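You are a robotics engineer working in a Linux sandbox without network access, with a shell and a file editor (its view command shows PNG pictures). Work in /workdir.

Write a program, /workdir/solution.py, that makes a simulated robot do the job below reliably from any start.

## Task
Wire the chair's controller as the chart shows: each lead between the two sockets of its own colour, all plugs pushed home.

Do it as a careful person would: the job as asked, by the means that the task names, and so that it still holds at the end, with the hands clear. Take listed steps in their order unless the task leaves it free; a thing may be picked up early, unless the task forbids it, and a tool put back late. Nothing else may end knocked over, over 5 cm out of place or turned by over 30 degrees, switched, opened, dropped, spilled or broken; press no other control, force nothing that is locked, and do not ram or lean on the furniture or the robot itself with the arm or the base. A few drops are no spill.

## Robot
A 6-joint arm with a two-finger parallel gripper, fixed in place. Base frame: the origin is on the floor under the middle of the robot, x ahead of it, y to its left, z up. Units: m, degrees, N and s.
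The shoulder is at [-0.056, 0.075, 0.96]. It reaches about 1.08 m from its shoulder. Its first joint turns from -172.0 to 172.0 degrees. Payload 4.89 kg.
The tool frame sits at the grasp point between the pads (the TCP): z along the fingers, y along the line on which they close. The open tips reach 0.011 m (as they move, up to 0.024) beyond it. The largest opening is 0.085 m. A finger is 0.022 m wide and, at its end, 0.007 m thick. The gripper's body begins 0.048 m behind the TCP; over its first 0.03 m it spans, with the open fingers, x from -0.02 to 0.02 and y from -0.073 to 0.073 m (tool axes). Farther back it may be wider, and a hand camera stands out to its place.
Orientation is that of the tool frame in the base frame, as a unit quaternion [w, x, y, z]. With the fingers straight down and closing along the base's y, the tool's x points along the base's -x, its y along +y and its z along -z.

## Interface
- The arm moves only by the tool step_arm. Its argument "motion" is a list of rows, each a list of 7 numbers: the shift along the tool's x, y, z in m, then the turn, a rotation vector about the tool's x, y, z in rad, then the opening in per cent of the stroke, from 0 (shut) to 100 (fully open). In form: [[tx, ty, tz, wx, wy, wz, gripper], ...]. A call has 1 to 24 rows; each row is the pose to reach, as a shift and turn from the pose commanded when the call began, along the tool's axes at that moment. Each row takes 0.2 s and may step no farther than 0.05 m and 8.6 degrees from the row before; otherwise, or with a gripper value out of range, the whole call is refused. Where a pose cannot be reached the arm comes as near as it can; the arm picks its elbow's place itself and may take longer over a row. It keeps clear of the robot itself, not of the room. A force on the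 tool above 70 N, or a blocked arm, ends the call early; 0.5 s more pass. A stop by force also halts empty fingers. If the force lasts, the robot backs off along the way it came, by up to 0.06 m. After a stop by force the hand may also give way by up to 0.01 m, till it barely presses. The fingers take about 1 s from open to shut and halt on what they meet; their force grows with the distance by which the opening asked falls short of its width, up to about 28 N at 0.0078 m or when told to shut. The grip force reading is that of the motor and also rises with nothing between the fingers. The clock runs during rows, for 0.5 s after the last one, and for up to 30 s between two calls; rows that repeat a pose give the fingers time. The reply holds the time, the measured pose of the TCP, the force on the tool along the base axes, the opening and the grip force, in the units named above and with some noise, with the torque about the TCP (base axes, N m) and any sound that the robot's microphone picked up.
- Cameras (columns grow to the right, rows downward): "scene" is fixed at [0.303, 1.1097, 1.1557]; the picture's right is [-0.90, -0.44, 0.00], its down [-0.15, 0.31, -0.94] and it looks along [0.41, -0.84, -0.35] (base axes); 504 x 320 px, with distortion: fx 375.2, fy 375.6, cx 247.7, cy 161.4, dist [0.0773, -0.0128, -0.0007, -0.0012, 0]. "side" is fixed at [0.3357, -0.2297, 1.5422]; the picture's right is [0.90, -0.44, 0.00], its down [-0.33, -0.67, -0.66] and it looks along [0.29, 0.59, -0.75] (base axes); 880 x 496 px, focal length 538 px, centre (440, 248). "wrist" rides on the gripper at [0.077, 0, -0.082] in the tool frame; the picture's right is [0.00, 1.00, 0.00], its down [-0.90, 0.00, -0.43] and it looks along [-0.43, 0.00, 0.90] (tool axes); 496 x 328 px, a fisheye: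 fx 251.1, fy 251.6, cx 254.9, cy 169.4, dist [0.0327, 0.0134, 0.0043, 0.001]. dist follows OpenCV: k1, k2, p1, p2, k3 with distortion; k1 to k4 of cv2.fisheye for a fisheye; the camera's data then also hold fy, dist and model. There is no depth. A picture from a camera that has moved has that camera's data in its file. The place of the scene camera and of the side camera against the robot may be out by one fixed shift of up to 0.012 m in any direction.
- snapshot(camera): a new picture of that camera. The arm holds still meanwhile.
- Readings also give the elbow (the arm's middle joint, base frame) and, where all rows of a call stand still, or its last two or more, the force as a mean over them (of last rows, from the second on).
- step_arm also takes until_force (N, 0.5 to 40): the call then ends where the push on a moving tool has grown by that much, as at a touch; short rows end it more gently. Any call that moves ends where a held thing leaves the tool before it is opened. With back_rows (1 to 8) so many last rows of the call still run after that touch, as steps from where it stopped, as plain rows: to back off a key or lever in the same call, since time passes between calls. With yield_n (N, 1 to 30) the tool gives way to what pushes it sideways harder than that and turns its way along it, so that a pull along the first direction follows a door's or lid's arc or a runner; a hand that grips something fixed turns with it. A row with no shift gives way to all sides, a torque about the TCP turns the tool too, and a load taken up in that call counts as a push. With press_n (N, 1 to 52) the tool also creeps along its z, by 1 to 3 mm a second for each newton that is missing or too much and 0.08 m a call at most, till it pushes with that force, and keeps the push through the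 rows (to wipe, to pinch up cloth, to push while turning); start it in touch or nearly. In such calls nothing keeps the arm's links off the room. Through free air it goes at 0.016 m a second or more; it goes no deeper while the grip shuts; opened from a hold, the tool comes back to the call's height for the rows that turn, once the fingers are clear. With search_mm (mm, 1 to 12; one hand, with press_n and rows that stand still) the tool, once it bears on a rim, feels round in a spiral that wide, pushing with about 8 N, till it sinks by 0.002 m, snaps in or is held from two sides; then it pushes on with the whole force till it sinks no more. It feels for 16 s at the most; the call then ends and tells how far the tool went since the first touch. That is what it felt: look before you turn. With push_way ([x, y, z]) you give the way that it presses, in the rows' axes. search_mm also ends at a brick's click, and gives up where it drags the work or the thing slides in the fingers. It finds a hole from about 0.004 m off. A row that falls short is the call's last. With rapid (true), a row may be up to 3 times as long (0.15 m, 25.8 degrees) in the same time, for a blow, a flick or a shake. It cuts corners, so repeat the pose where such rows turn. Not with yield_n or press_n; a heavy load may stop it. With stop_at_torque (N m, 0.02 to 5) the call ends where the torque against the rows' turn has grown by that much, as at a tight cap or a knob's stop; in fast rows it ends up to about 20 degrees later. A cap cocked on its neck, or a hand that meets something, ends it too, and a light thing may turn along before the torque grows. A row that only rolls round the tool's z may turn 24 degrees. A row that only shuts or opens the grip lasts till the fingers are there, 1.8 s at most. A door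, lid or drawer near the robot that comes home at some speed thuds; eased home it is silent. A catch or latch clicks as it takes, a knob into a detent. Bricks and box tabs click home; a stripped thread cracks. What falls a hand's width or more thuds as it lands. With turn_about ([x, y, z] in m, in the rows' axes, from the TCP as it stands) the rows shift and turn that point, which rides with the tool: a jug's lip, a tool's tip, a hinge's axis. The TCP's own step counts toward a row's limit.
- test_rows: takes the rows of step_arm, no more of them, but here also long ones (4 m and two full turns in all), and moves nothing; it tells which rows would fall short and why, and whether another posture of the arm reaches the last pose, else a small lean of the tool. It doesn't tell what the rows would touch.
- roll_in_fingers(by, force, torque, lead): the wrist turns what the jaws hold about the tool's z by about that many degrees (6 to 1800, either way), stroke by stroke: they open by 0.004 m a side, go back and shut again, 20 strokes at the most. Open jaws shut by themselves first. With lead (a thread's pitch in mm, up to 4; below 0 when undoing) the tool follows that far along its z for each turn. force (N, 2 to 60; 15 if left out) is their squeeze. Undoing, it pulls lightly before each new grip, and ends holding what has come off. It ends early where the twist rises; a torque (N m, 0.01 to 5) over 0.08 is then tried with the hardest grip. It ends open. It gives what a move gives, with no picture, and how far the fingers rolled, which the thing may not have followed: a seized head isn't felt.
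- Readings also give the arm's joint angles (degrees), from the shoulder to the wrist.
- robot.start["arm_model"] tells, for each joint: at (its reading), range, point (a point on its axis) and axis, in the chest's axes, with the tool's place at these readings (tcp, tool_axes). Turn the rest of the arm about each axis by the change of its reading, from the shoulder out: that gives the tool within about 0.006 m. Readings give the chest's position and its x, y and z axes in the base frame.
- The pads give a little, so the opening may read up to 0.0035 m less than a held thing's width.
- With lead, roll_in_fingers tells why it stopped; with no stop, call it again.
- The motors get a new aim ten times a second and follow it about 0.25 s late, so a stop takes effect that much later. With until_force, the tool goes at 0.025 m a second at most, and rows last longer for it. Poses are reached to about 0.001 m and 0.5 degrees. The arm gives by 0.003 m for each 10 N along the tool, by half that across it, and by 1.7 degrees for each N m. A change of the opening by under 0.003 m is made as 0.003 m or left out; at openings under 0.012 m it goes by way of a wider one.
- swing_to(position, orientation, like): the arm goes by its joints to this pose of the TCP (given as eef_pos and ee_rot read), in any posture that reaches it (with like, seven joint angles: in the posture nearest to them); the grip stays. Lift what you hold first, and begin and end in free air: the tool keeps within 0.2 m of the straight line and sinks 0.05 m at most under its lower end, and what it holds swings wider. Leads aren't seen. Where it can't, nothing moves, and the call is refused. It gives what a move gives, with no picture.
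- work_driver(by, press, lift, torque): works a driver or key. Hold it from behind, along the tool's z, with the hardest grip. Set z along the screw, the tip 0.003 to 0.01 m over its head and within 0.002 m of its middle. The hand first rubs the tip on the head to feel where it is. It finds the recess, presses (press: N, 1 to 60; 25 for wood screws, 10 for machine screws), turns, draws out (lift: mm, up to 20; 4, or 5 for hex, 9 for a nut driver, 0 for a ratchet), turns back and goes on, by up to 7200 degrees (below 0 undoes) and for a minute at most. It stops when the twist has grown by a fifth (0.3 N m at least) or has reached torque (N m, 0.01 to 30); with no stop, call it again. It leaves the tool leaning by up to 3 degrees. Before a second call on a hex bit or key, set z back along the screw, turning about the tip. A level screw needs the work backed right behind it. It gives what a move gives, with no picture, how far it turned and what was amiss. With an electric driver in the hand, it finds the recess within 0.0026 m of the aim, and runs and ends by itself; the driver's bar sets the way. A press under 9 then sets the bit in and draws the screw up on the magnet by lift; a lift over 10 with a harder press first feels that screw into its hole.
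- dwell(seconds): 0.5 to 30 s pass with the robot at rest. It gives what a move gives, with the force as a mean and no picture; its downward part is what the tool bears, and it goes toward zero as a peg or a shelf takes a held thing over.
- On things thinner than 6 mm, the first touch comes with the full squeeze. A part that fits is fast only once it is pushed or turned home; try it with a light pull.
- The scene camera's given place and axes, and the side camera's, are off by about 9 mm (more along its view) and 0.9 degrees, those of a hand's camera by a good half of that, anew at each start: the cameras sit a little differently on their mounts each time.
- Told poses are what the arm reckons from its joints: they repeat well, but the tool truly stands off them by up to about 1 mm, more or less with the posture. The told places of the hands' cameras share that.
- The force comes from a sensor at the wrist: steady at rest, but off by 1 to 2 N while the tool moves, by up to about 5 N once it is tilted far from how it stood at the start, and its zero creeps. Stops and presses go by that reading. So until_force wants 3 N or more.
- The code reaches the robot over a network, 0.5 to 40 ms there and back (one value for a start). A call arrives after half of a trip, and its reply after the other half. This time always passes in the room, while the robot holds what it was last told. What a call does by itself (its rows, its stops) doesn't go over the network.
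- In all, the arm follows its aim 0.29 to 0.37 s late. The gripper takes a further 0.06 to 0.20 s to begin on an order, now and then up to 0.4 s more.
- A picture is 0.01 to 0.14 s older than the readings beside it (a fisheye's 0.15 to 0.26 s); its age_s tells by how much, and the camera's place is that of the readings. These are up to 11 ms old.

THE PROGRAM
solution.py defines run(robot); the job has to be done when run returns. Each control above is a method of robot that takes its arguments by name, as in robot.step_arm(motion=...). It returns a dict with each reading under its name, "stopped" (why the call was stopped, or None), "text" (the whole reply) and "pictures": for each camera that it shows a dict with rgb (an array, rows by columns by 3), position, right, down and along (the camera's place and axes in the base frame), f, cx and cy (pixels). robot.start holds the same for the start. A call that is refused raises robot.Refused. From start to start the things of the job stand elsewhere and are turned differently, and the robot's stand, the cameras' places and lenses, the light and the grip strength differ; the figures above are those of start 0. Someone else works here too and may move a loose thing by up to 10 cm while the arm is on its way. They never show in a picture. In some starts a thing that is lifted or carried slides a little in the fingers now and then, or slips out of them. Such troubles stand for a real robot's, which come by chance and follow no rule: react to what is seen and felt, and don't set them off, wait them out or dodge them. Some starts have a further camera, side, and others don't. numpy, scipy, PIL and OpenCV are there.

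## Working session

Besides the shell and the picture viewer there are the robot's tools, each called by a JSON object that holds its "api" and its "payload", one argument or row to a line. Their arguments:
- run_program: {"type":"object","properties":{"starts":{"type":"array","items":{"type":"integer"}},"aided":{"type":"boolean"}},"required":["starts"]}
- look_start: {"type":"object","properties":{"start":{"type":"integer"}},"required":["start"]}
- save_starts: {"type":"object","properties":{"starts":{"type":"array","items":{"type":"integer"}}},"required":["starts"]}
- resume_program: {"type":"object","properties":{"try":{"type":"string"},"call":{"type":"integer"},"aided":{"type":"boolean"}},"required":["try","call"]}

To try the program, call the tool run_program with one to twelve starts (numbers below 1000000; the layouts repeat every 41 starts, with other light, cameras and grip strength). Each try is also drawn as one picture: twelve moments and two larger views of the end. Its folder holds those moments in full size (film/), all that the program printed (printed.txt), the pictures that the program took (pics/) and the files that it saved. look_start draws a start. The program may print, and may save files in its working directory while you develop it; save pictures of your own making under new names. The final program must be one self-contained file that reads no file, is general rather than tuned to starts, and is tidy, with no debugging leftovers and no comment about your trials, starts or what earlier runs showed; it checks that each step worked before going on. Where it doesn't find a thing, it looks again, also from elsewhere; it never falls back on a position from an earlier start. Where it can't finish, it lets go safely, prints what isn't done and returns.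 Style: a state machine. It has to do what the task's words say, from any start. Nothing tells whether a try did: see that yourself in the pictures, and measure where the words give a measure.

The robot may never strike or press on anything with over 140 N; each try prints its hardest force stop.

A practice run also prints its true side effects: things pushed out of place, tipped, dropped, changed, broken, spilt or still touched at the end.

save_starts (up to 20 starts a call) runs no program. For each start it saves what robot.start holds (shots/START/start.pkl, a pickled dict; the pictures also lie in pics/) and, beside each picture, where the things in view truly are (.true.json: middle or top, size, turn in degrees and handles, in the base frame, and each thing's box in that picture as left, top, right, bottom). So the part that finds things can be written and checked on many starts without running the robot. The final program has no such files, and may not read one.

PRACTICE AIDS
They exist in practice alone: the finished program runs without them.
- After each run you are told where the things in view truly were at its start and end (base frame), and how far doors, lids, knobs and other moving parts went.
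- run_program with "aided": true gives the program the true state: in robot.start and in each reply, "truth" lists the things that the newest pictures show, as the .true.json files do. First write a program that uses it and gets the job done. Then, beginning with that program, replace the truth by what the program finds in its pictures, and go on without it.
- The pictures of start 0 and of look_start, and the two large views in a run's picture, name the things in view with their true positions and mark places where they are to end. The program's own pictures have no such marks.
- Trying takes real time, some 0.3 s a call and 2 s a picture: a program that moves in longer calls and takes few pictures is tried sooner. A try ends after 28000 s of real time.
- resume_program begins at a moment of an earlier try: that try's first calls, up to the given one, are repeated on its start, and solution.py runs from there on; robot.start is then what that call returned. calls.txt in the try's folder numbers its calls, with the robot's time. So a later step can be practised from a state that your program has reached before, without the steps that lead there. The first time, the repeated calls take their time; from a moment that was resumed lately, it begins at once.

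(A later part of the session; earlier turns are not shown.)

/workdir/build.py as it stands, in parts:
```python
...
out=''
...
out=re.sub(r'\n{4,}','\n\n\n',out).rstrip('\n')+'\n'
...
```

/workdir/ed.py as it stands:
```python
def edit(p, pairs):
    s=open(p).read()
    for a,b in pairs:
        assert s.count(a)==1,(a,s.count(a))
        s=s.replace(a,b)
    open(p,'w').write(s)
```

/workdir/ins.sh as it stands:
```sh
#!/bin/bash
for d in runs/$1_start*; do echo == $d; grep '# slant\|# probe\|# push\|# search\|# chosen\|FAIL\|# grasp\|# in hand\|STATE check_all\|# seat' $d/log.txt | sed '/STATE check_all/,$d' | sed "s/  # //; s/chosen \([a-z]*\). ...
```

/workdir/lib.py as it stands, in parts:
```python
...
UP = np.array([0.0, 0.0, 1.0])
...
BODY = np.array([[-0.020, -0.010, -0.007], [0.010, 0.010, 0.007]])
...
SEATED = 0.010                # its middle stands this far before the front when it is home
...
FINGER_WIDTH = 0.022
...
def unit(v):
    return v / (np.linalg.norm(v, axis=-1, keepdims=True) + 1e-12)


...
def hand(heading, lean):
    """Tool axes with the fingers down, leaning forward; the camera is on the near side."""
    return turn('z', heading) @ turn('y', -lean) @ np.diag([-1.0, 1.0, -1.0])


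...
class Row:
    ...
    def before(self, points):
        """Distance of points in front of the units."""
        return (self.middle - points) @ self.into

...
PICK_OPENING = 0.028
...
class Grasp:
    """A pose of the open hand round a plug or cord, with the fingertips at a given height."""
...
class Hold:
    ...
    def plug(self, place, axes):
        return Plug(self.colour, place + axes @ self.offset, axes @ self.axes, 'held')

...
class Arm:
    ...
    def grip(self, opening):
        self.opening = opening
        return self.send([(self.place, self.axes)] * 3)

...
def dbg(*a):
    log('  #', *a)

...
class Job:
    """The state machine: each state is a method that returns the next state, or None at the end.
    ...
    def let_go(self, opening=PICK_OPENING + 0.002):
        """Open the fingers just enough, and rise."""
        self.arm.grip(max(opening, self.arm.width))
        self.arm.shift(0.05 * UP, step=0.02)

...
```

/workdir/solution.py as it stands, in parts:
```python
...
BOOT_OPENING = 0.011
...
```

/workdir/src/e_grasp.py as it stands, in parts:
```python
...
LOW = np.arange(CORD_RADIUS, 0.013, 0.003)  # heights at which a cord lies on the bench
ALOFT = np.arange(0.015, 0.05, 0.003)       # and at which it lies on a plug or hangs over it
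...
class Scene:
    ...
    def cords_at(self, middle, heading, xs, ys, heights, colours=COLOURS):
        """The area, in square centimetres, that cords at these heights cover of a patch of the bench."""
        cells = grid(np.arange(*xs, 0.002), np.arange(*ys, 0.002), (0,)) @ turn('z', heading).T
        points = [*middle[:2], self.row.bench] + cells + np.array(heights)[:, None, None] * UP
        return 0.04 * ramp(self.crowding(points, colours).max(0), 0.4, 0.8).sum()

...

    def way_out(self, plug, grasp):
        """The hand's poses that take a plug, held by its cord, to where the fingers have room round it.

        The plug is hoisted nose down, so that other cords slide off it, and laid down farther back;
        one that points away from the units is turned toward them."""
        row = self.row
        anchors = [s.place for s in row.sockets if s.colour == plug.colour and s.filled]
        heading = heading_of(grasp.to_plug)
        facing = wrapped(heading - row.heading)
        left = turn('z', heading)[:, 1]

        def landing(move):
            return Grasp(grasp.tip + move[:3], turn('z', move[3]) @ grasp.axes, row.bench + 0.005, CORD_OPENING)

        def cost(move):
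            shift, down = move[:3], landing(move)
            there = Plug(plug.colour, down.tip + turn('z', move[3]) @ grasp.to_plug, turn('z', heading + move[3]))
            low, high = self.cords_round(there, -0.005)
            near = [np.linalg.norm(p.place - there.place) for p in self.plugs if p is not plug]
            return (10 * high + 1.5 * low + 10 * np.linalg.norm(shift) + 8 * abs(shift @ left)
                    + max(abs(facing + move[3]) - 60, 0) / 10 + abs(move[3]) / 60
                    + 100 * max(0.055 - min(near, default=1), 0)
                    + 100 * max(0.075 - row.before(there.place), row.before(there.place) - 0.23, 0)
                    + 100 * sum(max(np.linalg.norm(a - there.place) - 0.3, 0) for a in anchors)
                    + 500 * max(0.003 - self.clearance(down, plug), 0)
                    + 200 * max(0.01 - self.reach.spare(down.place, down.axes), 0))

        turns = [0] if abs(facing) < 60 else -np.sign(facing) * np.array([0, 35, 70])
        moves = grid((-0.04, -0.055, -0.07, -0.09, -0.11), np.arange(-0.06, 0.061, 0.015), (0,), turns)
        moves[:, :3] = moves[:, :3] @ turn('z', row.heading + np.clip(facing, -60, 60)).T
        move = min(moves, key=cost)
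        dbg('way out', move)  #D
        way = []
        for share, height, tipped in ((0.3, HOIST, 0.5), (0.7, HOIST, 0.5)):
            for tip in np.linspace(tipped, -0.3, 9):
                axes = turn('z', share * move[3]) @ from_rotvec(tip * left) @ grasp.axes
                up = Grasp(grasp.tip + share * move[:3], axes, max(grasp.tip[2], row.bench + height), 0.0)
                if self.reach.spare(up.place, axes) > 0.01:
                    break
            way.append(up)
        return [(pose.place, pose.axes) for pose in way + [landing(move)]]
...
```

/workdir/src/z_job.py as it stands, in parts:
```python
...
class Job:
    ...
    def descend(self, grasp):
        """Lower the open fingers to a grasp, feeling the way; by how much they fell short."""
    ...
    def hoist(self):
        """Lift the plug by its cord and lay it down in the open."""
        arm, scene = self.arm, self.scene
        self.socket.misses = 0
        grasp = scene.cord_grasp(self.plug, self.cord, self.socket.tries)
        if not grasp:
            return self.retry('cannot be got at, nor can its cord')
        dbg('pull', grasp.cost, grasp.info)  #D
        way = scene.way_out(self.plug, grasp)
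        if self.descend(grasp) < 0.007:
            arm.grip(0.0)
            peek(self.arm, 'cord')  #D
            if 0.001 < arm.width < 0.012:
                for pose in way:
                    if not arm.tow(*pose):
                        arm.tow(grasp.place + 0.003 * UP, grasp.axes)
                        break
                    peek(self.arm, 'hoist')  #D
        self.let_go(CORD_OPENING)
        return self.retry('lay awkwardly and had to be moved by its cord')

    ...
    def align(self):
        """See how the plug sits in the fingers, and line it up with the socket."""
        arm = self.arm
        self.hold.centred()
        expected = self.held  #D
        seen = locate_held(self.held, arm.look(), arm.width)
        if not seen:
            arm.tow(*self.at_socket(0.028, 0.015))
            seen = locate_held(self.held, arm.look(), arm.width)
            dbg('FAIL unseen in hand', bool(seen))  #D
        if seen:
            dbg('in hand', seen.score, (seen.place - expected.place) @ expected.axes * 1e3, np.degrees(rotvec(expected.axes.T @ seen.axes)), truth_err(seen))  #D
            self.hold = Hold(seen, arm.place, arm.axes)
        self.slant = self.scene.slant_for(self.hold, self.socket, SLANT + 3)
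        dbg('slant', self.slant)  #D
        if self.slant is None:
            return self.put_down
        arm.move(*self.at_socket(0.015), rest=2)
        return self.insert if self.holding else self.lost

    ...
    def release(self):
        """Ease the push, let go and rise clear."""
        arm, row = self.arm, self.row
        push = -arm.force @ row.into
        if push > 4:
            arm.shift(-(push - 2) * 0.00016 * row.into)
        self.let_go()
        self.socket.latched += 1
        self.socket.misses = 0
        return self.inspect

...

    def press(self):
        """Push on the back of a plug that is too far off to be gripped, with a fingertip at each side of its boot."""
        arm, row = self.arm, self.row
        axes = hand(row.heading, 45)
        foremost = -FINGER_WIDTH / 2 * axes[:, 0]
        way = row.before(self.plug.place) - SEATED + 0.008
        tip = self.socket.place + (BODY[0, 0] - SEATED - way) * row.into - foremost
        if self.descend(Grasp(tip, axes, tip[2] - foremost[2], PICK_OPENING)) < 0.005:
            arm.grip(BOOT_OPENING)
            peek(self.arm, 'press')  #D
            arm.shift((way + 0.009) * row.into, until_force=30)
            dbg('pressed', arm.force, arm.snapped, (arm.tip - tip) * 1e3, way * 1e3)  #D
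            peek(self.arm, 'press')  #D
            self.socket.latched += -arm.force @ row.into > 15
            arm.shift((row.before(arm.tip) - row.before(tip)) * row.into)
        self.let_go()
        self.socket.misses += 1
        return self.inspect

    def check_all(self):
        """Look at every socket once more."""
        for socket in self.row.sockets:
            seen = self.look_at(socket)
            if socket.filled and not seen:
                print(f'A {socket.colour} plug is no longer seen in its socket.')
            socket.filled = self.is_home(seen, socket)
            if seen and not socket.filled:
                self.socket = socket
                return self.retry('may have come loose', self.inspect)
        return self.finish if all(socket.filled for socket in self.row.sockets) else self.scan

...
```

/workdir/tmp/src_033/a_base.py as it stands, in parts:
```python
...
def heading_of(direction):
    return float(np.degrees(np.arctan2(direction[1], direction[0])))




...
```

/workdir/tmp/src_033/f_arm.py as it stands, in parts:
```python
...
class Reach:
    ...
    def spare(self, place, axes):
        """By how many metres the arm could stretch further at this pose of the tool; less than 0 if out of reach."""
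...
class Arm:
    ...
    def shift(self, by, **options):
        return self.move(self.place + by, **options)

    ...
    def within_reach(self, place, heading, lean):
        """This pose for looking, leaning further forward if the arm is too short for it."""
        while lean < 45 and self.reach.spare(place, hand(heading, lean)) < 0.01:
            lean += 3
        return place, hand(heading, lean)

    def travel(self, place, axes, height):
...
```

{"api": "run_program", "payload": {
  "starts": [146,187,228],
  "aided": true
}}

```text
start 146: the program ran to its end; ended at 529 s after 359 calls; force stops 0; side effects: none; picture: runs/034_start146/film.png
truly, at the start (base frame, m): red lead middle [0.588, 0.401, 0.745]; red plug middle [0.72, 0.407, 0.747], turned -67.0 degrees; red plug middle [0.678, 0.498, 0.747], turned -65.0 degrees; blue lead middle [0.614, 0.643, 0.743]; blue plug middle [0.743, 0.672, 0.747], turned -54.0 degrees; blue plug middle [0.683, 0.757, 0.747], turned -54.0 degrees; yellow lead middle [0.619, 0.333, 0.743]; yellow plug middle [0.751, 0.337, 0.747], turned -111.0 degrees; yellow plug middle [0.713, 0.24, 0.747], turned -111.0 degrees; green lead middle [0.481, 0.357, 0.741]; green plug middle [0.604, 0.409, 0.748], turned -89.0 degrees; green plug middle [0.6, 0.304, 0.747], turned -90.0 degrees; white lead middle [0.597, 0.049, 0.743]; white plug middle [0.699, 0.135, 0.747], turned -73.0 degrees; white plug middle [0.729, 0.035, 0.747], turned -73.0 degrees
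truly, at the end (base frame, m): red lead middle [0.681, 0.532, 0.762]; red plug middle [0.8, 0.484, 0.782], turned -90.0 degrees; red plug middle [0.8, 0.595, 0.782], turned -90.0 degrees; blue lead middle [0.703, 0.588, 0.771]; blue plug middle [0.8, 0.442, 0.782], turned -90.0 degrees; blue plug middle [0.8, 0.735, 0.782], turned -88.0 degrees; yellow lead middle [0.681, 0.296, 0.761]; yellow plug middle [0.8, 0.358, 0.782], turned -90.0 degrees; yellow plug middle [0.8, 0.235, 0.782], turned -90.0 degrees; green lead middle [0.695, 0.272, 0.769]; green plug middle [0.8, 0.4, 0.782], turned -90.0 degrees; green plug middle [0.8, 0.142, 0.782], turned -90.0 degrees; white lead middle [0.697, 0.184, 0.766]; white plug middle [0.8, 0.316, 0.782], turned -89.0 degrees; white plug middle [0.8, 0.05, 0.782], turned -90.0 degrees
All leads are wired.
0 529

start 187: the program ran to its end; ended at 557 s after 365 calls; force stops 0; side effects: none; picture: runs/034_start187/film.png
truly, at the start (base frame, m): red lead middle [0.588, 0.401, 0.745]; red plug middle [0.72, 0.407, 0.747], turned -67.0 degrees; red plug middle [0.678, 0.498, 0.747], turned -65.0 degrees; blue lead middle [0.614, 0.643, 0.743]; blue plug middle [0.743, 0.672, 0.747], turned -54.0 degrees; blue plug middle [0.683, 0.757, 0.747], turned -54.0 degrees; yellow lead middle [0.619, 0.333, 0.743]; yellow plug middle [0.751, 0.337, 0.747], turned -111.0 degrees; yellow plug middle [0.713, 0.24, 0.747], turned -111.0 degrees; green lead middle [0.481, 0.357, 0.741]; green plug middle [0.604, 0.409, 0.748], turned -89.0 degrees; green plug middle [0.6, 0.304, 0.747], turned -90.0 degrees; white lead middle [0.597, 0.049, 0.743]; white plug middle [0.699, 0.135, 0.747], turned -73.0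 degrees; white plug middle [0.729, 0.035, 0.747], turned -73.0 degrees
truly, at the end (base frame, m): red lead middle [0.681, 0.532, 0.761]; red plug middle [0.8, 0.484, 0.782], turned -90.0 degrees; red plug middle [0.8, 0.595, 0.782], turned -90.0 degrees; blue lead middle [0.704, 0.588, 0.77]; blue plug middle [0.8, 0.442, 0.782], turned -90.0 degrees; blue plug middle [0.8, 0.735, 0.782], turned -89.0 degrees; yellow lead middle [0.681, 0.296, 0.76]; yellow plug middle [0.8, 0.358, 0.782], turned -90.0 degrees; yellow plug middle [0.8, 0.235, 0.782], turned -90.0 degrees; green lead middle [0.695, 0.272, 0.768]; green plug middle [0.8, 0.4, 0.782], turned -90.0 degrees; green plug middle [0.8, 0.142, 0.782], turned -90.0 degrees; white lead middle [0.697, 0.184, 0.765]; white plug middle [0.8, 0.316, 0.782], turned -90.0 degrees; white plug middle [0.8, 0.05, 0.782], turned -90.0 degrees; limit switch middle [1.006, 0.902, 0.753], turned -90.0 degrees
All leads are wired.
0 557

start 228: the program ran to its end; ended at 525 s after 355 calls; force stops 0; side effects: none; picture: runs/034_start228/film.png
truly, at the start (base frame, m): red lead middle [0.588, 0.401, 0.745]; red plug middle [0.72, 0.407, 0.747], turned -67.0 degrees; red plug middle [0.678, 0.499, 0.747], turned -65.0 degrees; blue lead middle [0.613, 0.644, 0.743]; blue plug middle [0.743, 0.672, 0.747], turned -54.0 degrees; blue plug middle [0.682, 0.757, 0.747], turned -54.0 degrees; yellow lead middle [0.619, 0.333, 0.743]; yellow plug middle [0.751, 0.338, 0.747], turned -111.0 degrees; yellow plug middle [0.713, 0.241, 0.747], turned -111.0 degrees; green lead middle [0.481, 0.357, 0.741]; green plug middle [0.604, 0.41, 0.748], turned -89.0 degrees; green plug middle [0.6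, 0.304, 0.747], turned -90.0 degrees; white lead middle [0.597, 0.05, 0.743]; white plug middle [0.699, 0.135, 0.747], turned -73.0 degrees; white plug middle [0.729, 0.035, 0.747], turned -73.0 degrees
truly, at the end (base frame, m): red lead middle [0.681, 0.532, 0.761]; red plug middle [0.8, 0.484, 0.782], turned -90.0 degrees; red plug middle [0.8, 0.596, 0.782], turned -90.0 degrees; blue lead middle [0.703, 0.589, 0.77]; blue plug middle [0.8, 0.443, 0.782], turned -90.0 degrees; blue plug middle [0.8, 0.735, 0.782], turned -89.0 degrees; yellow lead middle [0.681, 0.295, 0.761]; yellow plug middle [0.8, 0.358, 0.782], turned -90.0 degrees; yellow plug middle [0.8, 0.236, 0.782], turned -90.0 degrees; green lead middle [0.695, 0.272, 0.769]; green plug middle [0.8, 0.4, 0.782], turned -90.0 degrees; green plug middle [0.8, 0.143, 0.782], turned -90.0 degrees; white lead middle [0.697, 0.185, 0.766]; white plug middle [0.8, 0.317, 0.782], turned -90.0 degrees; white plug middle [0.8, 0.051, 0.782], turned -90.0 degrees; limit switch middle [1.006, 0.902, 0.753], turned -90.0 degrees
All leads are wired.
0 525
```

```bash
cd /workdir && ./ins.sh 034 | grep '==\|blue'; grep -h "out of reach" runs/034_start*/log.txt | cut -c1-220 | head -12; grep -h "seat blue" runs/034_start146/log.txt
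```

```text
== runs/034_start146
blue;L20/5;e1.7;slant 0;probe 3.0;push -1.3 SNAP F-29;SEAT -0.1 -0.1
blue;L44/13;e2.1;slant 4;probe 2.4;push -1.8 SNAP F-27;SEAT 0.5 1.6
== runs/034_start187
blue;L20/5;e0.6;slant 0;probe 2.0;push -0.6 SNAP F-23;SEAT -0.2 0.2
blue;L44/13;e1.5;slant 4;probe 4.1;push -1.4 SNAP F-20;SEAT 1.1 1.2
== runs/034_start228
blue;L20/5;e1.;slant 0;probe 3.7;push -0.7 SNAP F-30;SEAT 0.1 0.2
blue;L44/13;e0.9;slant 4;probe 5.2;push -0.3 SNAP F-22;SEAT 0.2 0.8
    mv 272 t 412.9 [0.7751, 0.7325, 0.8529] err [ 0.  -2.9 -3.6] [0.2 0.2 2.3] F [-1.9  1.6  1.1] w 0.0502  ['out of reach, approached as far as the arm can: row 2 (row 2: joint 3 at its end (1 is at the shoulder); short
    mv 357 t 527.2 [0.7736, 0.7267, 0.8569] err [-1.5 -8.7  0.4] [0.2 1.7 0.2] F [-1.9  1.   1.5] w 0.0502  ['out of reach, approached as far as the arm can: row 6 (row 6: joint 3 at its end (1 is at the shoulder); short
    mv 278 t 439.5 [0.7745, 0.7331, 0.8543] err [-0.8 -2.9 -3.8] [-0.2 -0.3  2.1] F [1.5 0.1 0.2] w 0.0499  ['out of reach, approached as far as the arm can: row 2 (row 2: joint 3 at its end (1 is at the shoulder); short
    mv 363 t 554.7 [0.7745, 0.7272, 0.8589] err [-0.8 -8.8  0.8] [0.5 1.6 0. ] F [ 0.6 -0.6  0.1] w 0.0499  ['out of reach, approached as far as the arm can: row 6 (row 6: joint 3 at its end (1 is at the shoulder); short
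    mv 268 t 409.3 [0.7742, 0.7329, 0.8528] err [-0.9 -3.  -4. ] [-0.1  0.4  2.3] F [ 1.  -1.5 -0.3] w 0.05  ['out of reach, approached as far as the arm can: row 2 (row 2: joint 3 at its end (1 is at the shoulder); shor
    mv 353 t 523.4 [0.7754, 0.724, 0.8575] err [  0.3 -11.9   0.7] [-0.   2.5  0.1] F [ 0.7 -2.  -0.1] w 0.05  ['out of reach, approached as far as the arm can: row 6 (row 6: joint 3 at its end (1 is at the shoulder); sh
  # seat blue (0.8, 'gap', -0.1, -0.1, 'err [-0.   0.8 -0.6][ 0.2 -0.6 -0.1]')
  # seat blue (0.71, 'gap', 0.5, 1.6, 'err [-0.5  0.3 -0.5][-0.1  0.7 -0.4]')
  # seat blue (0.81, 'gap', -0.5, -0.4, 'err [ 0.4  1.  -0.6][-0.1  0.1 -0.5]')
  # seat blue (0.73, 'gap', 0.6, 1.6, 'err [-0.6  0.1 -0.4][-0.1  0.6 -0.4]')
```

```bash
cd /workdir && python3 - <<'E'
from ed import edit
edit('src/f_arm.py',[
('''        """This pose for looking, leaning further forward if the arm is too short for it."""
        while lean < 45 and self.reach.spare(place, hand(heading, lean)) < 0.01:
            lean += 3
        return place, hand(heading, lean)
''','''        """This pose for looking; leaning further forward, and then drawn in, if the arm is too short for it."""
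        while lean < 45 and self.reach.spare(place, hand(heading, lean)) < 0.01:
            lean += 3
        axes = hand(heading, lean)
        short = np.clip(0.005 - self.reach.spare(place, axes), 0, 0.03)
        return place - short * unit((place - self.reach.base) * [1, 1, 0]), axes
''')])
E
cat > tmp/e3.py <<'E'

def _push(self):
    self.arm.shift(-0.0005*self.row.into)
    self.let_go()
    return self.inspect
Job.push=_push
Job.regrip=Job.press
E
python3 build.py lib && cat lib.py tmp/e3.py > solution.py
```

```text
(no output)
```

{"api": "run_program", "payload": {
  "starts": [269,205],
  "aided": true
}}

```text
start 269: the program ran to its end; ended at 1711 s after 1186 calls; force stops 0; side effects: none; picture: runs/035_start269/film.png
truly, at the start (base frame, m): red lead middle [0.588, 0.401, 0.745]; red plug middle [0.72, 0.407, 0.747], turned -67.0 degrees; red plug middle [0.678, 0.498, 0.747], turned -65.0 degrees; blue lead middle [0.614, 0.643, 0.743]; blue plug middle [0.743, 0.672, 0.747], turned -54.0 degrees; blue plug middle [0.683, 0.757, 0.747], turned -54.0 degrees; yellow lead middle [0.619, 0.333, 0.743]; yellow plug middle [0.751, 0.337, 0.747], turned -111.0 degrees; yellow plug middle [0.713, 0.24, 0.747], turned -111.0 degrees; green lead middle [0.481, 0.357, 0.741]; green plug middle [0.604, 0.409, 0.748], turned -89.0 degrees; green plug middle [0.6, 0.304, 0.747], turned -90.0 degrees; white lead middle [0.597, 0.049, 0.743]; white plug middle [0.699, 0.135, 0.747], turned -73.0 degrees; white plug middle [0.729, 0.035, 0.747], turned -73.0 degrees
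truly, at the end (base frame, m): red lead middle [0.68, 0.537, 0.761]; red plug middle [0.8, 0.484, 0.782], turned -90.0 degrees; red plug middle [0.8, 0.595, 0.782], turned -89.0 degrees; blue lead middle [0.704, 0.589, 0.769]; blue plug middle [0.8, 0.442, 0.782], turned -91.0 degrees; blue plug middle [0.8, 0.735, 0.782], turned -90.0 degrees; yellow lead middle [0.682, 0.298, 0.76]; yellow plug middle [0.8, 0.358, 0.782], turned -90.0 degrees; yellow plug middle [0.8, 0.235, 0.782], turned -90.0 degrees; green lead middle [0.694, 0.27, 0.768]; green plug middle [0.8, 0.4, 0.782], turned -88.0 degrees; green plug middle [0.8, 0.142, 0.782], turned -90.0 degrees; white lead middle [0.697, 0.183, 0.765]; white plug middle [0.8, 0.316, 0.782], turned -89.0 degrees; white plug middle [0.8, 0.05, 0.782], turned -90.0 degrees; limit switch middle [1.006, 0.902, 0.753], turned -90.0 degrees
A red plug is not home.
A red plug is not home.
A red plug is not home.
A red plug is not home.
A red plug is not home.
A yellow plug is not home.
A yellow plug is not home.
A yellow plug is not home.
A yellow plug is not home.
A yellow plug lay awkwardly and had to be moved by its cord.
A yellow plug is not home.
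A yellow plug is not home.
A white plug is not home.
A white plug is not home.
A white plug is not home.
A blue plug is not home.
A blue plug is not home.
A blue plug is not home.
A blue plug is not home.
A blue plug is not home.
A blue plug lay awkwardly and had to be moved by its cord.
A blue plug is not home.
A blue plug is not home.
A blue plug is not home.
A green plug is not home.
A green plug is not home.
A green plug lay awkwardly and had to be moved by its cord.
A green plug is not home.
A blue plug is not home.
A blue plug is not home.
A blue plug is not home.
A blue plug is not home.
A blue plug lay awkwardly and had to be moved by its cord.
A blue plug is not home.
A blue plug is not home.
A blue plug is not home.
A blue plug lay awkwardly and had to be moved by its cord.
A blue plug may have come loose.
A blue plug is not home.
A blue plug is not home.
A blue plug is not home.
A blue plug lay awkwardly and had to be moved by its cord.
A blue plug may have come loose.
A blue plug is not home.
All leads are wired.
44 1711

start 205: the program ran to its end; ended at 1865 s after 1248 calls; force stops 0; side effects: none; picture: runs/035_start205/film.png
truly, at the start (base frame, m): red lead middle [0.615, 0.517, 0.743]; red plug middle [0.73, 0.45, 0.747], turned -97.0 degrees; red plug middle [0.743, 0.553, 0.747], turned -97.0 degrees; blue lead middle [0.519, 0.631, 0.743]; blue plug middle [0.646, 0.595, 0.747], turned -83.0 degrees; blue plug middle [0.633, 0.698, 0.747], turned -83.0 degrees; yellow lead middle [0.648, 0.329, 0.743]; yellow plug middle [0.771, 0.377, 0.747], turned -92.0 degrees; yellow plug middle [0.768, 0.273, 0.747], turned -92.0 degrees; green lead middle [0.587, 0.201, 0.743]; green plug middle [0.706, 0.258, 0.747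], turned -88.0 degrees; green plug middle [0.711, 0.154, 0.747], turned -88.0 degrees; white lead middle [0.548, 0.052, 0.743]; white plug middle [0.681, 0.059, 0.747], turned -110.0 degrees; white plug middle [0.645, -0.039, 0.747], turned -110.0 degrees
truly, at the end (base frame, m): red lead middle [0.68, 0.488, 0.761]; red plug middle [0.8, 0.434, 0.782], turned -90.0 degrees; red plug middle [0.8, 0.545, 0.782], turned -90.0 degrees; blue lead middle [0.704, 0.539, 0.77]; blue plug middle [0.8, 0.392, 0.782], turned -90.0 degrees; blue plug middle [0.8, 0.685, 0.782], turned -90.0 degrees; yellow lead middle [0.681, 0.247, 0.761]; yellow plug middle [0.8, 0.308, 0.782], turned -90.0 degrees; yellow plug middle [0.8, 0.185, 0.782], turned -90.0 degrees; green lead middle [0.696, 0.221, 0.764]; green plug middle [0.8, 0.35, 0.782], turned -90.0 degrees; green plug middle [0.8, 0.092, 0.782], turned -90.0 degrees; white lead middle [0.696, 0.134, 0.776]; white plug middle [0.8, 0.266, 0.782], turned -90.0 degrees; white plug middle [0.8, 0.0, 0.782], turned -90.0 degrees
A green plug is not home.
A green plug is not home.
A green plug is not home.
A yellow plug is not home.
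A yellow plug is not home.
A red plug is not home.
A red plug is not home.
A red plug is not home.
A blue plug is not home.
A blue plug is not home.
A blue plug is not home.
A blue plug is not home.
A blue plug is not home.
A blue plug lay awkwardly and had to be moved by its cord.
A blue plug is not home.
A blue plug is not home.
A blue plug is not home.
A blue plug is not home.
A white plug is not home.
A white plug is not home.
A white plug is not home.
A green plug lay awkwardly and had to be moved by its cord.
A green plug is not home.
A green plug may have come loose.
A green plug is not home.
A green plug lay awkwardly and had to be moved by its cord.
A green plug may have come loose.
A green plug is not home.
A yellow plug is no longer seen in its socket.
A yellow plug may have come loose.
A yellow plug is not home.
A yellow plug is not home.
A yellow plug is not home.
A yellow plug is not where it was seen.
A yellow plug is not where it was seen.
A yellow plug lay awkwardly and had to be moved by its cord.
A yellow plug may have come loose.
A yellow plug is not home.
All leads are wired.
37 1865
```

```bash
cd /workdir && grep '# pressed\|# seat\|# probe\|# short\|STATE press\|STATE hoist' runs/035_start269/log.txt | cut -c1-150 | head -60
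```

```text
  # short [ 0.3294 -0.2474  0.0917]
  # probe gap 6.6775 False
  # seat red None
  # short [-0.0759  0.4211 -0.003 ]
  # probe gap 6.6084 False
  # seat red (0.95, 'gap', 6.8, 6.9, 'err [-0.1 -0.7 -0.1][ 0.3 -0.3 -0.1]')
STATE press 114.
  # short [ 0.4295 -0.6558 -0.0933]
  # pressed [-24.4  -1.8   1.2] True [14.9907  1.1345  0.0691] 14.7792
  # seat red (0.85, 'gap', 0.5, 1.8, 'err [-0.7  0.1 -0.1][ 0.2  0.1 -0.3]')
  # short [-0.0001  0.5656  0.1263]
  # probe gap 6.5494 False
  # seat red None
  # short [-1.1261  0.3847 -0.0502]
  # probe gap 4.3495 False
  # seat red (0.84, 'gap', 6.0, 0.1, 'err [-1.3 -0.3  0.7][-0.   1.7  0. ]')
STATE press 215.8
  # short [-0.1856 -0.6078  0.2351]
  # pressed [-3.4 -0.8  1.2] True [13.5449 -0.5781  0.1676] 14.0274
  # seat red (0.75, 'gap', 0.8, -0.0, 'err [-1.1 -0.3 -0.3][ 0.1  0.9 -0.1]')
STATE press 233.7
  # short [-0.6426 -0.3028  0.3351]
  # pressed [-26.7  -4.8   1.2] True [9.0573 0.0048 0.3374] 8.7704
  # seat red (0.73, 'gap', 0.6, -0.4, 'err [-0.9 -0.1 -0.3][ 0.1 -0.  -0.4]')
  # short [-0.02   -0.0619  0.079 ]
  # probe gap 2.8407 False
  # seat yellow (0.89, 'gap', 3.2, -0.4, 'err [-0.8 -0.3 -0.3][-0.1  0.8 -0.5]')
STATE press 294.1
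  # short [-0.3231 -0.0014 -0.1079]
  # pressed [-26.9  -2.2   1.5] True [11.5328 -0.1671 -0.3475] 11.2334
  # seat yellow (0.83, 'gap', 0.3, -0.4, 'err [-0.8 -0.2 -0.3][-0.1  0.8 -0.5]')
  # short [ 0.3353 -0.1    -0.1057]
  # probe gap 4.2626 False
  # seat yellow (0.77, 'gap', 6.0, 0.2, 'err [-1.4 -0.5  0.6][-0.1  3.  -0.8]')
STATE press 353.3
  # short [-0.1353 -0.6703 -0.1839]
  # pressed [-4.5 -1.5  2.2] False [ 9.1904  0.4081 -1.3531] 14.0062
  # seat yellow (0.77, 'gap', 5.7, -0.1, 'err [-2.1 -0.2  0.7][-0.1  3.9 -0.1]')
STATE press 371.
  # short [-0.0315 -0.07    0.4161]
  # pressed [-4.3 -0.9  1.3] False [ 9.2298 -0.3304 -0.6212] 13.71
  # seat yellow (0.79, 'gap', 5.5, -0.3, 'err [-1.9 -0.1  0.6][-0.1  3.  -0.4]')
STATE hoist 428.4
  # short [0.7582 0.0475 0.2468]
  # short [-0.5172  0.0003 -0.0563]
  # probe gap 3.5884 False
  # seat yellow (0.76, 'gap', 5.3, 0.2, 'err [-0.7 -0.6 -0.5][-0.1  1.6  0.1]')
STATE press 518.
  # short [0.1152 0.1305 0.3161]
  # pressed [-2.3 -1.3  2.1] True [12.8843 -0.0539  0.6884] 13.2567
  # seat yellow (0.69, 'gap', 0.3, -0.2, 'err [-0.8 -0.4 -0.5][ 0.   1.2 -0.3]')
STATE press 535.9
  # short [ 0.0785 -0.0648  0.0161]
  # pressed [-28.5  -4.    2.6] True [ 8.2781  0.4298 -0.0815] 8.3201
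  # seat yellow (0.69, 'gap', -0.0, -0.1, 'err [-0.4 -0.3 -0.5][-0.1  1.2 -0.1]')
  # short [-0.2184 -0.0785  0.1276]
  # probe gap 9.6253 False
  # probe gap 9.5831 False
  # seat white (0.95, 'gap', 6.7, 6.8, 'err [-1.4 -1.  -0.4][ 1.1  1.9 -0.3]')
STATE press 616.1
```

```bash
cd /workdir && grep -A12 'STATE press 353.3' runs/035_start269/log.txt | cut -c1-330; grep -B3 '# pressed' runs/035_start2*/log.txt | grep -o "\['.*" | sed 's/[0-9.]\+/N/g' | sort | uniq -c | sort -rn | cut -c1-330
```

```text
STATE press 353.3
    mv 244 t 355.6 [0.7417, 0.3575, 0.8514] err [ 0.2 -0.1  0. ] [ 0.2 -0.  -0.5] F [-0.3 -0.7  0.4] w 0.0281  
    mv 245 t 357.1 [0.7418, 0.3575, 0.8453] err [ 0.3 -0.1  0.2] [ 0.3 -0.   0. ] F [-0.3 -0.7  0.2] w 0.0281  
    mv 246 t 360.1 [0.7414, 0.3569, 0.7899] err [-0.1 -0.7 -0.2] [-0.1 -0.2  0.1] F [-0.3 -0.4 -0.3] w 0.0281 {'until_force': 5} 
  # short [-0.1353 -0.6703 -0.1839]
    mv 247 t 361.8 [0.7414, 0.3569, 0.7899] err [0. 0. 0.] [0. 0. 0.] F [-0.3 -0.  -0.2] w 0.0109  
    look 70 press call 248
    mv 249 t 363.5 [0.751, 0.3581, 0.789] err [-13.4   1.2  -0.9] [-0.4  1.1 -0. ] F [-4.5 -1.5  2.2] w 0.0112 {'until_force': 30} ["stopped in row 3: the force on the tool changed by as much as was asked; the commanded pose now lies on the row's line, as far along as the tool got"]
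  # pressed [-4.5 -1.5  2.2] False [ 9.1904  0.4081 -1.3531] 14.0062
    look 71 press call 250
    mv 251 t 364.8 [0.7429, 0.3588, 0.7879] err [ 1.1  0.7 -1.1] [0.  0.  0.3] F [-0.6 -0.9 -0.1] w 0.0109  
    mv 252 t 366.4 [0.743, 0.3588, 0.788] err [0.1 0.  0.1] [0. 0. 0.] F [-0.2 -0.9 -0. ] w 0.0299  
    mv 253 t 368.1 [0.7428, 0.3585, 0.8377] err [-0.2 -0.3 -0.3] [-0.1 -0.  -0.1] F [ 0.  -0.8 -0.6] w 0.0299  
     11 ['heard: snap']
     10 ['heard: snap', "stopped in row N: the force on the tool changed by as much as was asked; the commanded pose now lies on the row's line, as far along as the tool got"]
```

```bash
cd /workdir && python3 - <<'E'
import re
s=open('src/z_job.py').read()
a=s.index("    def press(self):"); b=s.index("    def check_all(self):")
s=s[:a]+'''    def press(self):
        """Push on the back of a plug that is too far off to be gripped, with a fingertip at each side of its boot."""
        arm, row = self.arm, self.row
        axes = hand(row.heading, 45)
        foremost = -FINGER_WIDTH / 2 * axes[:, 0]
        gap = row.before(self.plug.place) - SEATED
        tip = self.socket.place + (BODY[0, 0] - SEATED - gap - 0.006) * row.into - foremost
        grasp = Grasp(tip, axes, tip[2] - foremost[2], PICK_OPENING)
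        if self.descend(grasp) < 0.005:
            arm.grip(BOOT_OPENING)
            if gap > 0.003:             # it sags, so its back is eased upward
                arm.shift((gap + 0.008) * (row.into + 0.2 * UP), until_force=30)
                dbg('pressed1', arm.force, arm.snapped, (arm.tip - tip) * 1e3, gap * 1e3)  #D
            arm.shift((row.before(arm.tip) - row.before(tip) + gap + 0.015) * row.into, until_force=30)
            dbg('pressed', arm.force, arm.snapped, (arm.tip - tip) * 1e3, gap * 1e3)  #D
            self.socket.latched += bool(arm.stopped)
            arm.shift((row.before(arm.tip) - row.before(tip)) * row.into)
        self.let_go()
        self.socket.misses += 1
        return self.inspect

'''+s[b:]
s=s.replace("SLANT + 3)","SLANT + 1)")
open('src/z_job.py','w').write(s)
E
sed -i 's/    self.let_go()/    self.let_go(); self.arm.snapped=False/' tmp/e3.py; python3 build.py lib && cat lib.py tmp/e3.py > solution.py
```

```text
(no output)
```

{"api": "run_program", "payload": {
  "starts": [310],
  "aided": true
}}

```text
start 310: the program ran to its end; ended at 3048 s after 1653 calls; force stops 0; side effects: none; picture: runs/036_start310/film.png
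truly, at the start (base frame, m): red lead middle [0.588, 0.401, 0.745]; red plug middle [0.72, 0.407, 0.747], turned -67.0 degrees; red plug middle [0.678, 0.498, 0.747], turned -65.0 degrees; blue lead middle [0.614, 0.643, 0.743]; blue plug middle [0.743, 0.672, 0.747], turned -54.0 degrees; blue plug middle [0.683, 0.757, 0.747], turned -54.0 degrees; yellow lead middle [0.619, 0.333, 0.743]; yellow plug middle [0.751, 0.337, 0.747], turned -111.0 degrees; yellow plug middle [0.713, 0.24, 0.747], turned -111.0 degrees; green lead middle [0.481, 0.357, 0.741]; green plug middle [0.604, 0.409, 0.748], turned -89.0 degrees; green plug middle [0.6, 0.304, 0.747], turned -90.0 degrees; white lead middle [0.597, 0.049, 0.743]; white plug middle [0.699, 0.135, 0.747], turned -73.0 degrees; white plug middle [0.729, 0.035, 0.747], turned -73.0 degrees
truly, at the end (base frame, m): red lead middle [0.68, 0.541, 0.76]; red plug middle [0.8, 0.484, 0.781], turned -91.0 degrees; red plug middle [0.8, 0.595, 0.782], turned -90.0 degrees; blue lead middle [0.663, 0.525, 0.755]; blue plug middle [0.8, 0.442, 0.782], turned -90.0 degrees; blue plug middle [0.734, 0.677, 0.747], turned -47.0 degrees; yellow lead middle [0.681, 0.292, 0.76]; yellow plug middle [0.8, 0.358, 0.782], turned -90.0 degrees; yellow plug middle [0.8, 0.235, 0.782], turned -90.0 degrees; green lead middle [0.695, 0.272, 0.768]; green plug middle [0.8, 0.4, 0.782], turned -90.0 degrees; green plug middle [0.8, 0.142, 0.782], turned -91.0 degrees; white lead middle [0.697, 0.184, 0.766]; white plug middle [0.8, 0.316, 0.782], turned -90.0 degrees; white plug middle [0.8, 0.05, 0.782], turned -90.0 degrees
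A red plug is not home.
A red plug is not home.
A red plug is not home.
A red plug is not home.
A red plug lay awkwardly and had to be moved by its cord.
A red plug may have come loose.
A red plug is not home.
A red plug is not home.
A red plug is not home.
A yellow plug is not home.
A yellow plug is not home.
A yellow plug is not home.
A red plug lay awkwardly and had to be moved by its cord.
A yellow plug may have come loose.
A yellow plug is not home.
A white plug is not home.
A green plug is not home.
A green plug is not home.
A green plug is not home.
A white plug is not home.
A white plug is not home.
A white plug is not home.
A red plug seems to be at its socket already.
A red plug is not home.
A red plug is not home.
A yellow plug is not home.
A yellow plug is not home.
A yellow plug is not home.
A blue plug is not home.
A blue plug is not home.
A blue plug is not home.
A white plug is not home.
A white plug is not home.
A white plug is not home.
A blue plug is not home.
A blue plug is not where it was seen.
A red plug lay awkwardly and had to be moved by its cord.
A white plug may have come loose.
A white plug is not home.
A blue plug is not home.
A blue plug is not home.
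A blue plug is not where it was seen.
A red plug seems to be at its socket already.
A red plug is not home.
A red plug is not home.
A blue plug is not home.
A blue plug lay awkwardly and had to be moved by its cord.
A blue plug is not home.
A blue plug is not home.
A blue plug was put down, to be taken afresh.
A blue plug is not home.
A blue plug is not home.
A blue plug is not home.
A blue plug is not home.
A blue plug seems to be at its socket already.
A blue plug is not home.
A green plug lay awkwardly and had to be moved by its cord.
A green plug is not home.
A green plug is not home.
A green plug is not home.
A blue plug lay awkwardly and had to be moved by its cord.
Not done: no plug is surely home in these sockets: white, green, yellow, white, yellow, green, red, blue
```

```bash
cd /workdir && grep '# pressed\|# seat\|STATE press\|STATE hoist\|STATE check_all' runs/036_start310/log.txt | sed "s/  # //; s/'//g; s/  */ /g; s/\(\.[0-9]\)[0-9]*/\1/g" | cut -c1-110 | head -64
```

```text
seat red (0.9, gap, 6.5, 4.2, err [-1.7 -0.3 0.8][ 0.5 2.5 -0.9])
STATE press 73.2
pressed1 [-15.3 -0.6 0.3] False [8.8 0.9 3.0] 6.4
pressed [-5. -1.5 1.2] True [12.0 2.0 3.4] 6.4
seat red (0.8, gap, -0.4, 0.1, err [ 0.2 -0.4 -0.3][-0.2 0.1 0. ])
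seat red (0.8, gap, 6.8, 4.5, err [-0.2 -0.1 -0.1][ 0.7 0. -0.5])
STATE press 135.1
pressed1 [-9.1 0.3 -0.8] True [11.4 1.1 1.3] 6.8
pressed [-33.6 -0.8 -0.7] True [13.0 1.6 1.1] 6.8
seat red (0.8, gap, 0.7, -0.2, err [-1.1 -0.5 -0.1][-0.1 0.7 -0.2])
STATE press 152.8
pressed [-25.4 -3.6 0.7] True [ 7.1 0.7 -0.1] 0.7
seat red (0.7, gap, 0.2, 0.1, err [-0.6 -0.7 -0.1][ 0.1 0.6 -0. ])
STATE hoist 213.2
STATE check_all 255.5
seat white None
seat green None
seat yellow None
seat white None
seat yellow None
seat green None
seat blue None
seat red (0.7, gap, 0.0, 0.3, err [ 0.6 -0.9 -1.1][ 0.1 -1.6 -0.8])
seat red (0.7, gap, 0.5, 0.3, err [ 0.2 -0.9 -1.1][ 0.1 -1.2 -0.7])
STATE press 271.1
pressed [-26.1 -3.1 -1.4] True [ 6.7 0.5 -1.4] 0.5
seat red (0.7, gap, 0.1, -0.0, err [-0.5 -0.4 -0.2][-0. 0.5 -0.1])
STATE press 289.2
pressed [-25. -4.5 1.2] True [ 6.3 0.1 -0.5] 0.0
seat red (0.7, gap, 0.1, -0.2, err [-0.5 -0.8 -0.2][ 0.2 0.7 -0.3])
seat yellow (0.8, gap, 2.8, -0.3, err [-0.4 -0. -0.1][ 0. 0.7 -0.4])
STATE press 391.6
pressed [-25.8 -2.8 1.7] True [ 9.2 0.2 -0.3] 2.7
seat yellow (0.8, gap, 0.3, -0.2, err [-0.9 -0.4 -0.1][ 0. 0.8 -0.3])
STATE press 409.2
pressed [-25.7 -1.9 2.8] True [ 6.4 0.3 -0.8] 0.3
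seat yellow (0.8, gap, 0.5, -0.1, err [-1.1 -0.3 -0.1][ 0.1 0.6 -0.1])
STATE hoist 469.6
STATE check_all 511.3
seat white None
seat green None
seat yellow (0.8, gap, 0.0, -0.1, err [-0.7 -0.4 -0.1][-0. 0.7 -0.1])
seat yellow (0.8, gap, 0.4, -0.1, err [-1. -0.3 -0.1][-0. 0.6 -0.2])
seat white None
seat green (0.9, gap, 2.2, -0.5, err [-0.9 -0.2 -0.2][ 0.1 0.3 -0.6])
STATE press 706.
pressed [-27.7 -1. 2.1] True [ 8.6 -0.2 -0.0] 2.1
seat green (0.9, gap, -0.3, 0.0, err [-0.4 -0.5 -0.2][ 0.1 0.2 -0. ])
STATE press 724.
pressed [-24.7 -0.5 3.2] True [ 5.9 -0.3 -0.2] -0.3
seat green (0.9, gap, 0.1, -0.1, err [-0.8 -0.5 -0.2][ 0.1 1.3 -0.1])
seat white (0.9, gap, 1.4, -2.5, err [-0.2 -0.5 -0.3][-0.2 0.7 0.4])
STATE press 828.6
pressed [-25.1 -2.1 1.6] True [ 7.9 -0.3 -0.0] 1.3
seat white (0.9, gap, -0.0, -0.4, err [-0.8 -0.3 -0.3][-0.1 0.8 -0.4])
STATE press 846.5
pressed [-26.4 -2. 2.7] True [6.8 0.0 0.3] -0.0
seat white (0.9, gap, -0.3, -0.1, err [-0.5 -0.4 -0.3][-0.1 0.7 -0.2])
seat red (0.7, gap, 0.1, 1.8, err [ 0.6 -0.3 -1.1][ 0. -1.7 -0.3])
STATE press 932.
pressed [-25.2 -2.2 -1.9] True [ 6.4 1.2 -1.9] 0.1
seat red (0.7, gap, 0.2, -0.1, err [-0.6 -0.8 -0.2][ 0.1 0.5 -0.2])
seat yellow (0.8, gap, 6.8, 2.6, err [-2.2 -0.3 1. ][-0.2 3.1 -0.5])
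STATE press 1039.5
```

```bash
cd /workdir && grep '# pressed\|# seat' runs/036_start310/log.txt | sed "s/  # //; s/'//g; s/  */ /g; s/\(\.[0-9]\)[0-9]*/\1/g" | grep -A2 pressed1 | grep -v '^--' | sed 's/err.*\]\[/ rot[/' | paste - - - | cut -c1-200
python3 - <<'E'
from ed import edit
edit('src/z_job.py',[("self.socket.latched += bool(arm.stopped)","self.socket.latched += 1")])
E
```

```text
pressed1 [-15.3 -0.6 0.3] False [8.8 0.9 3.0] 6.4	pressed [-5. -1.5 1.2] True [12.0 2.0 3.4] 6.4	seat red (0.8, gap, -0.4, 0.1,  rot[-0.2 0.1 0. ])
pressed1 [-9.1 0.3 -0.8] True [11.4 1.1 1.3] 6.8	pressed [-33.6 -0.8 -0.7] True [13.0 1.6 1.1] 6.8	seat red (0.8, gap, 0.7, -0.2,  rot[-0.1 0.7 -0.2])
pressed1 [-9.4 0.1 0.1] True [11.6 0.7 3.1] 6.7	pressed [-35.3 -1.1 2.9] True [13.1 1.7 3.2] 6.7	seat yellow (0.7, gap, 0.1, 0.2,  rot[0.2 1. 0.1])
pressed1 [ 0.1 -0.8 0.2] False [13.2 0.4 2.6] 6.4	pressed [-0.4 -0.2 -0.5] False [21.5 -1.2 3.4] 6.4	seat blue None
pressed1 [ 0.7 -0.4 -0.9] False [18.8 -0.3 4.1] 11.0	pressed [ 0.3 -1. -0.4] False [25.3 -0.6 3.8] 11.0	seat blue None
pressed1 [-15.1 -1.2 -1. ] False [ 7.6 -0.2 1.6] 5.2	pressed [-4.6 -3.1 0.7] True [11.2 -0.4 2.5] 5.2	seat blue (0.7, gap, 0.1, -0.4,  rot[-0. 0.1 -0.4])
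pressed1 [-9.1 -0.1 -1.7] True [10.7 1.5 2.0] 5.7	pressed [-34.3 -2.4 0.4] True [12.0 2.0 1.8] 5.7	seat green (0.8, gap, 0.3, -0.2,  rot[-0.2 0.4 -0.2])
```

```bash
cd /workdir && python3 - <<'E'
from ed import edit
edit('src/e_grasp.py',[
("""    def way_out(self, plug, grasp):
""","""    def way_out(self, plug, grasp, tries):
"""),
("""        one that points away from the units is turned toward them.\"\"\"
""","""        one that points away from the units is turned toward them. At first, the way across leads
        that are plugged in is avoided, for a tug pulls them out.\"\"\"
"""),
("""        heading = heading_of(grasp.to_plug)
""","""        plugged = [s.colour for s in row.sockets if s.colour != plug.colour and s.filled]
        heading = heading_of(grasp.to_plug)
"""),
("""            near = [np.linalg.norm(p.place - there.place) for p in self.plugs if p is not plug]
            return (10 * high + 1.5 * low + 10 * np.linalg.norm(shift) + 8 * abs(shift @ left)
""","""            near = [np.linalg.norm(p.place - there.place) for p in self.plugs if p is not plug]
            crossed = self.cords_at(grasp.tip, heading_of(shift), (0.01, np.linalg.norm(shift) + 0.015),
                                    (-0.012, 0.013), np.r_[LOW, ALOFT], set(plugged)) if plugged else 0
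            return (10 * high + 1.5 * low + 3 * crossed / (1 + tries)
                    + 10 * np.linalg.norm(shift) + 8 * abs(shift @ left)
"""),
("        dbg('way out', move)  #D\n","        dbg('way out', move, cost(move))  #D\n"),
])
edit('src/z_job.py',[("scene.way_out(self.plug, grasp)","scene.way_out(self.plug, grasp, self.socket.tries)")])
E
python3 build.py
```

```text
(no output)
```

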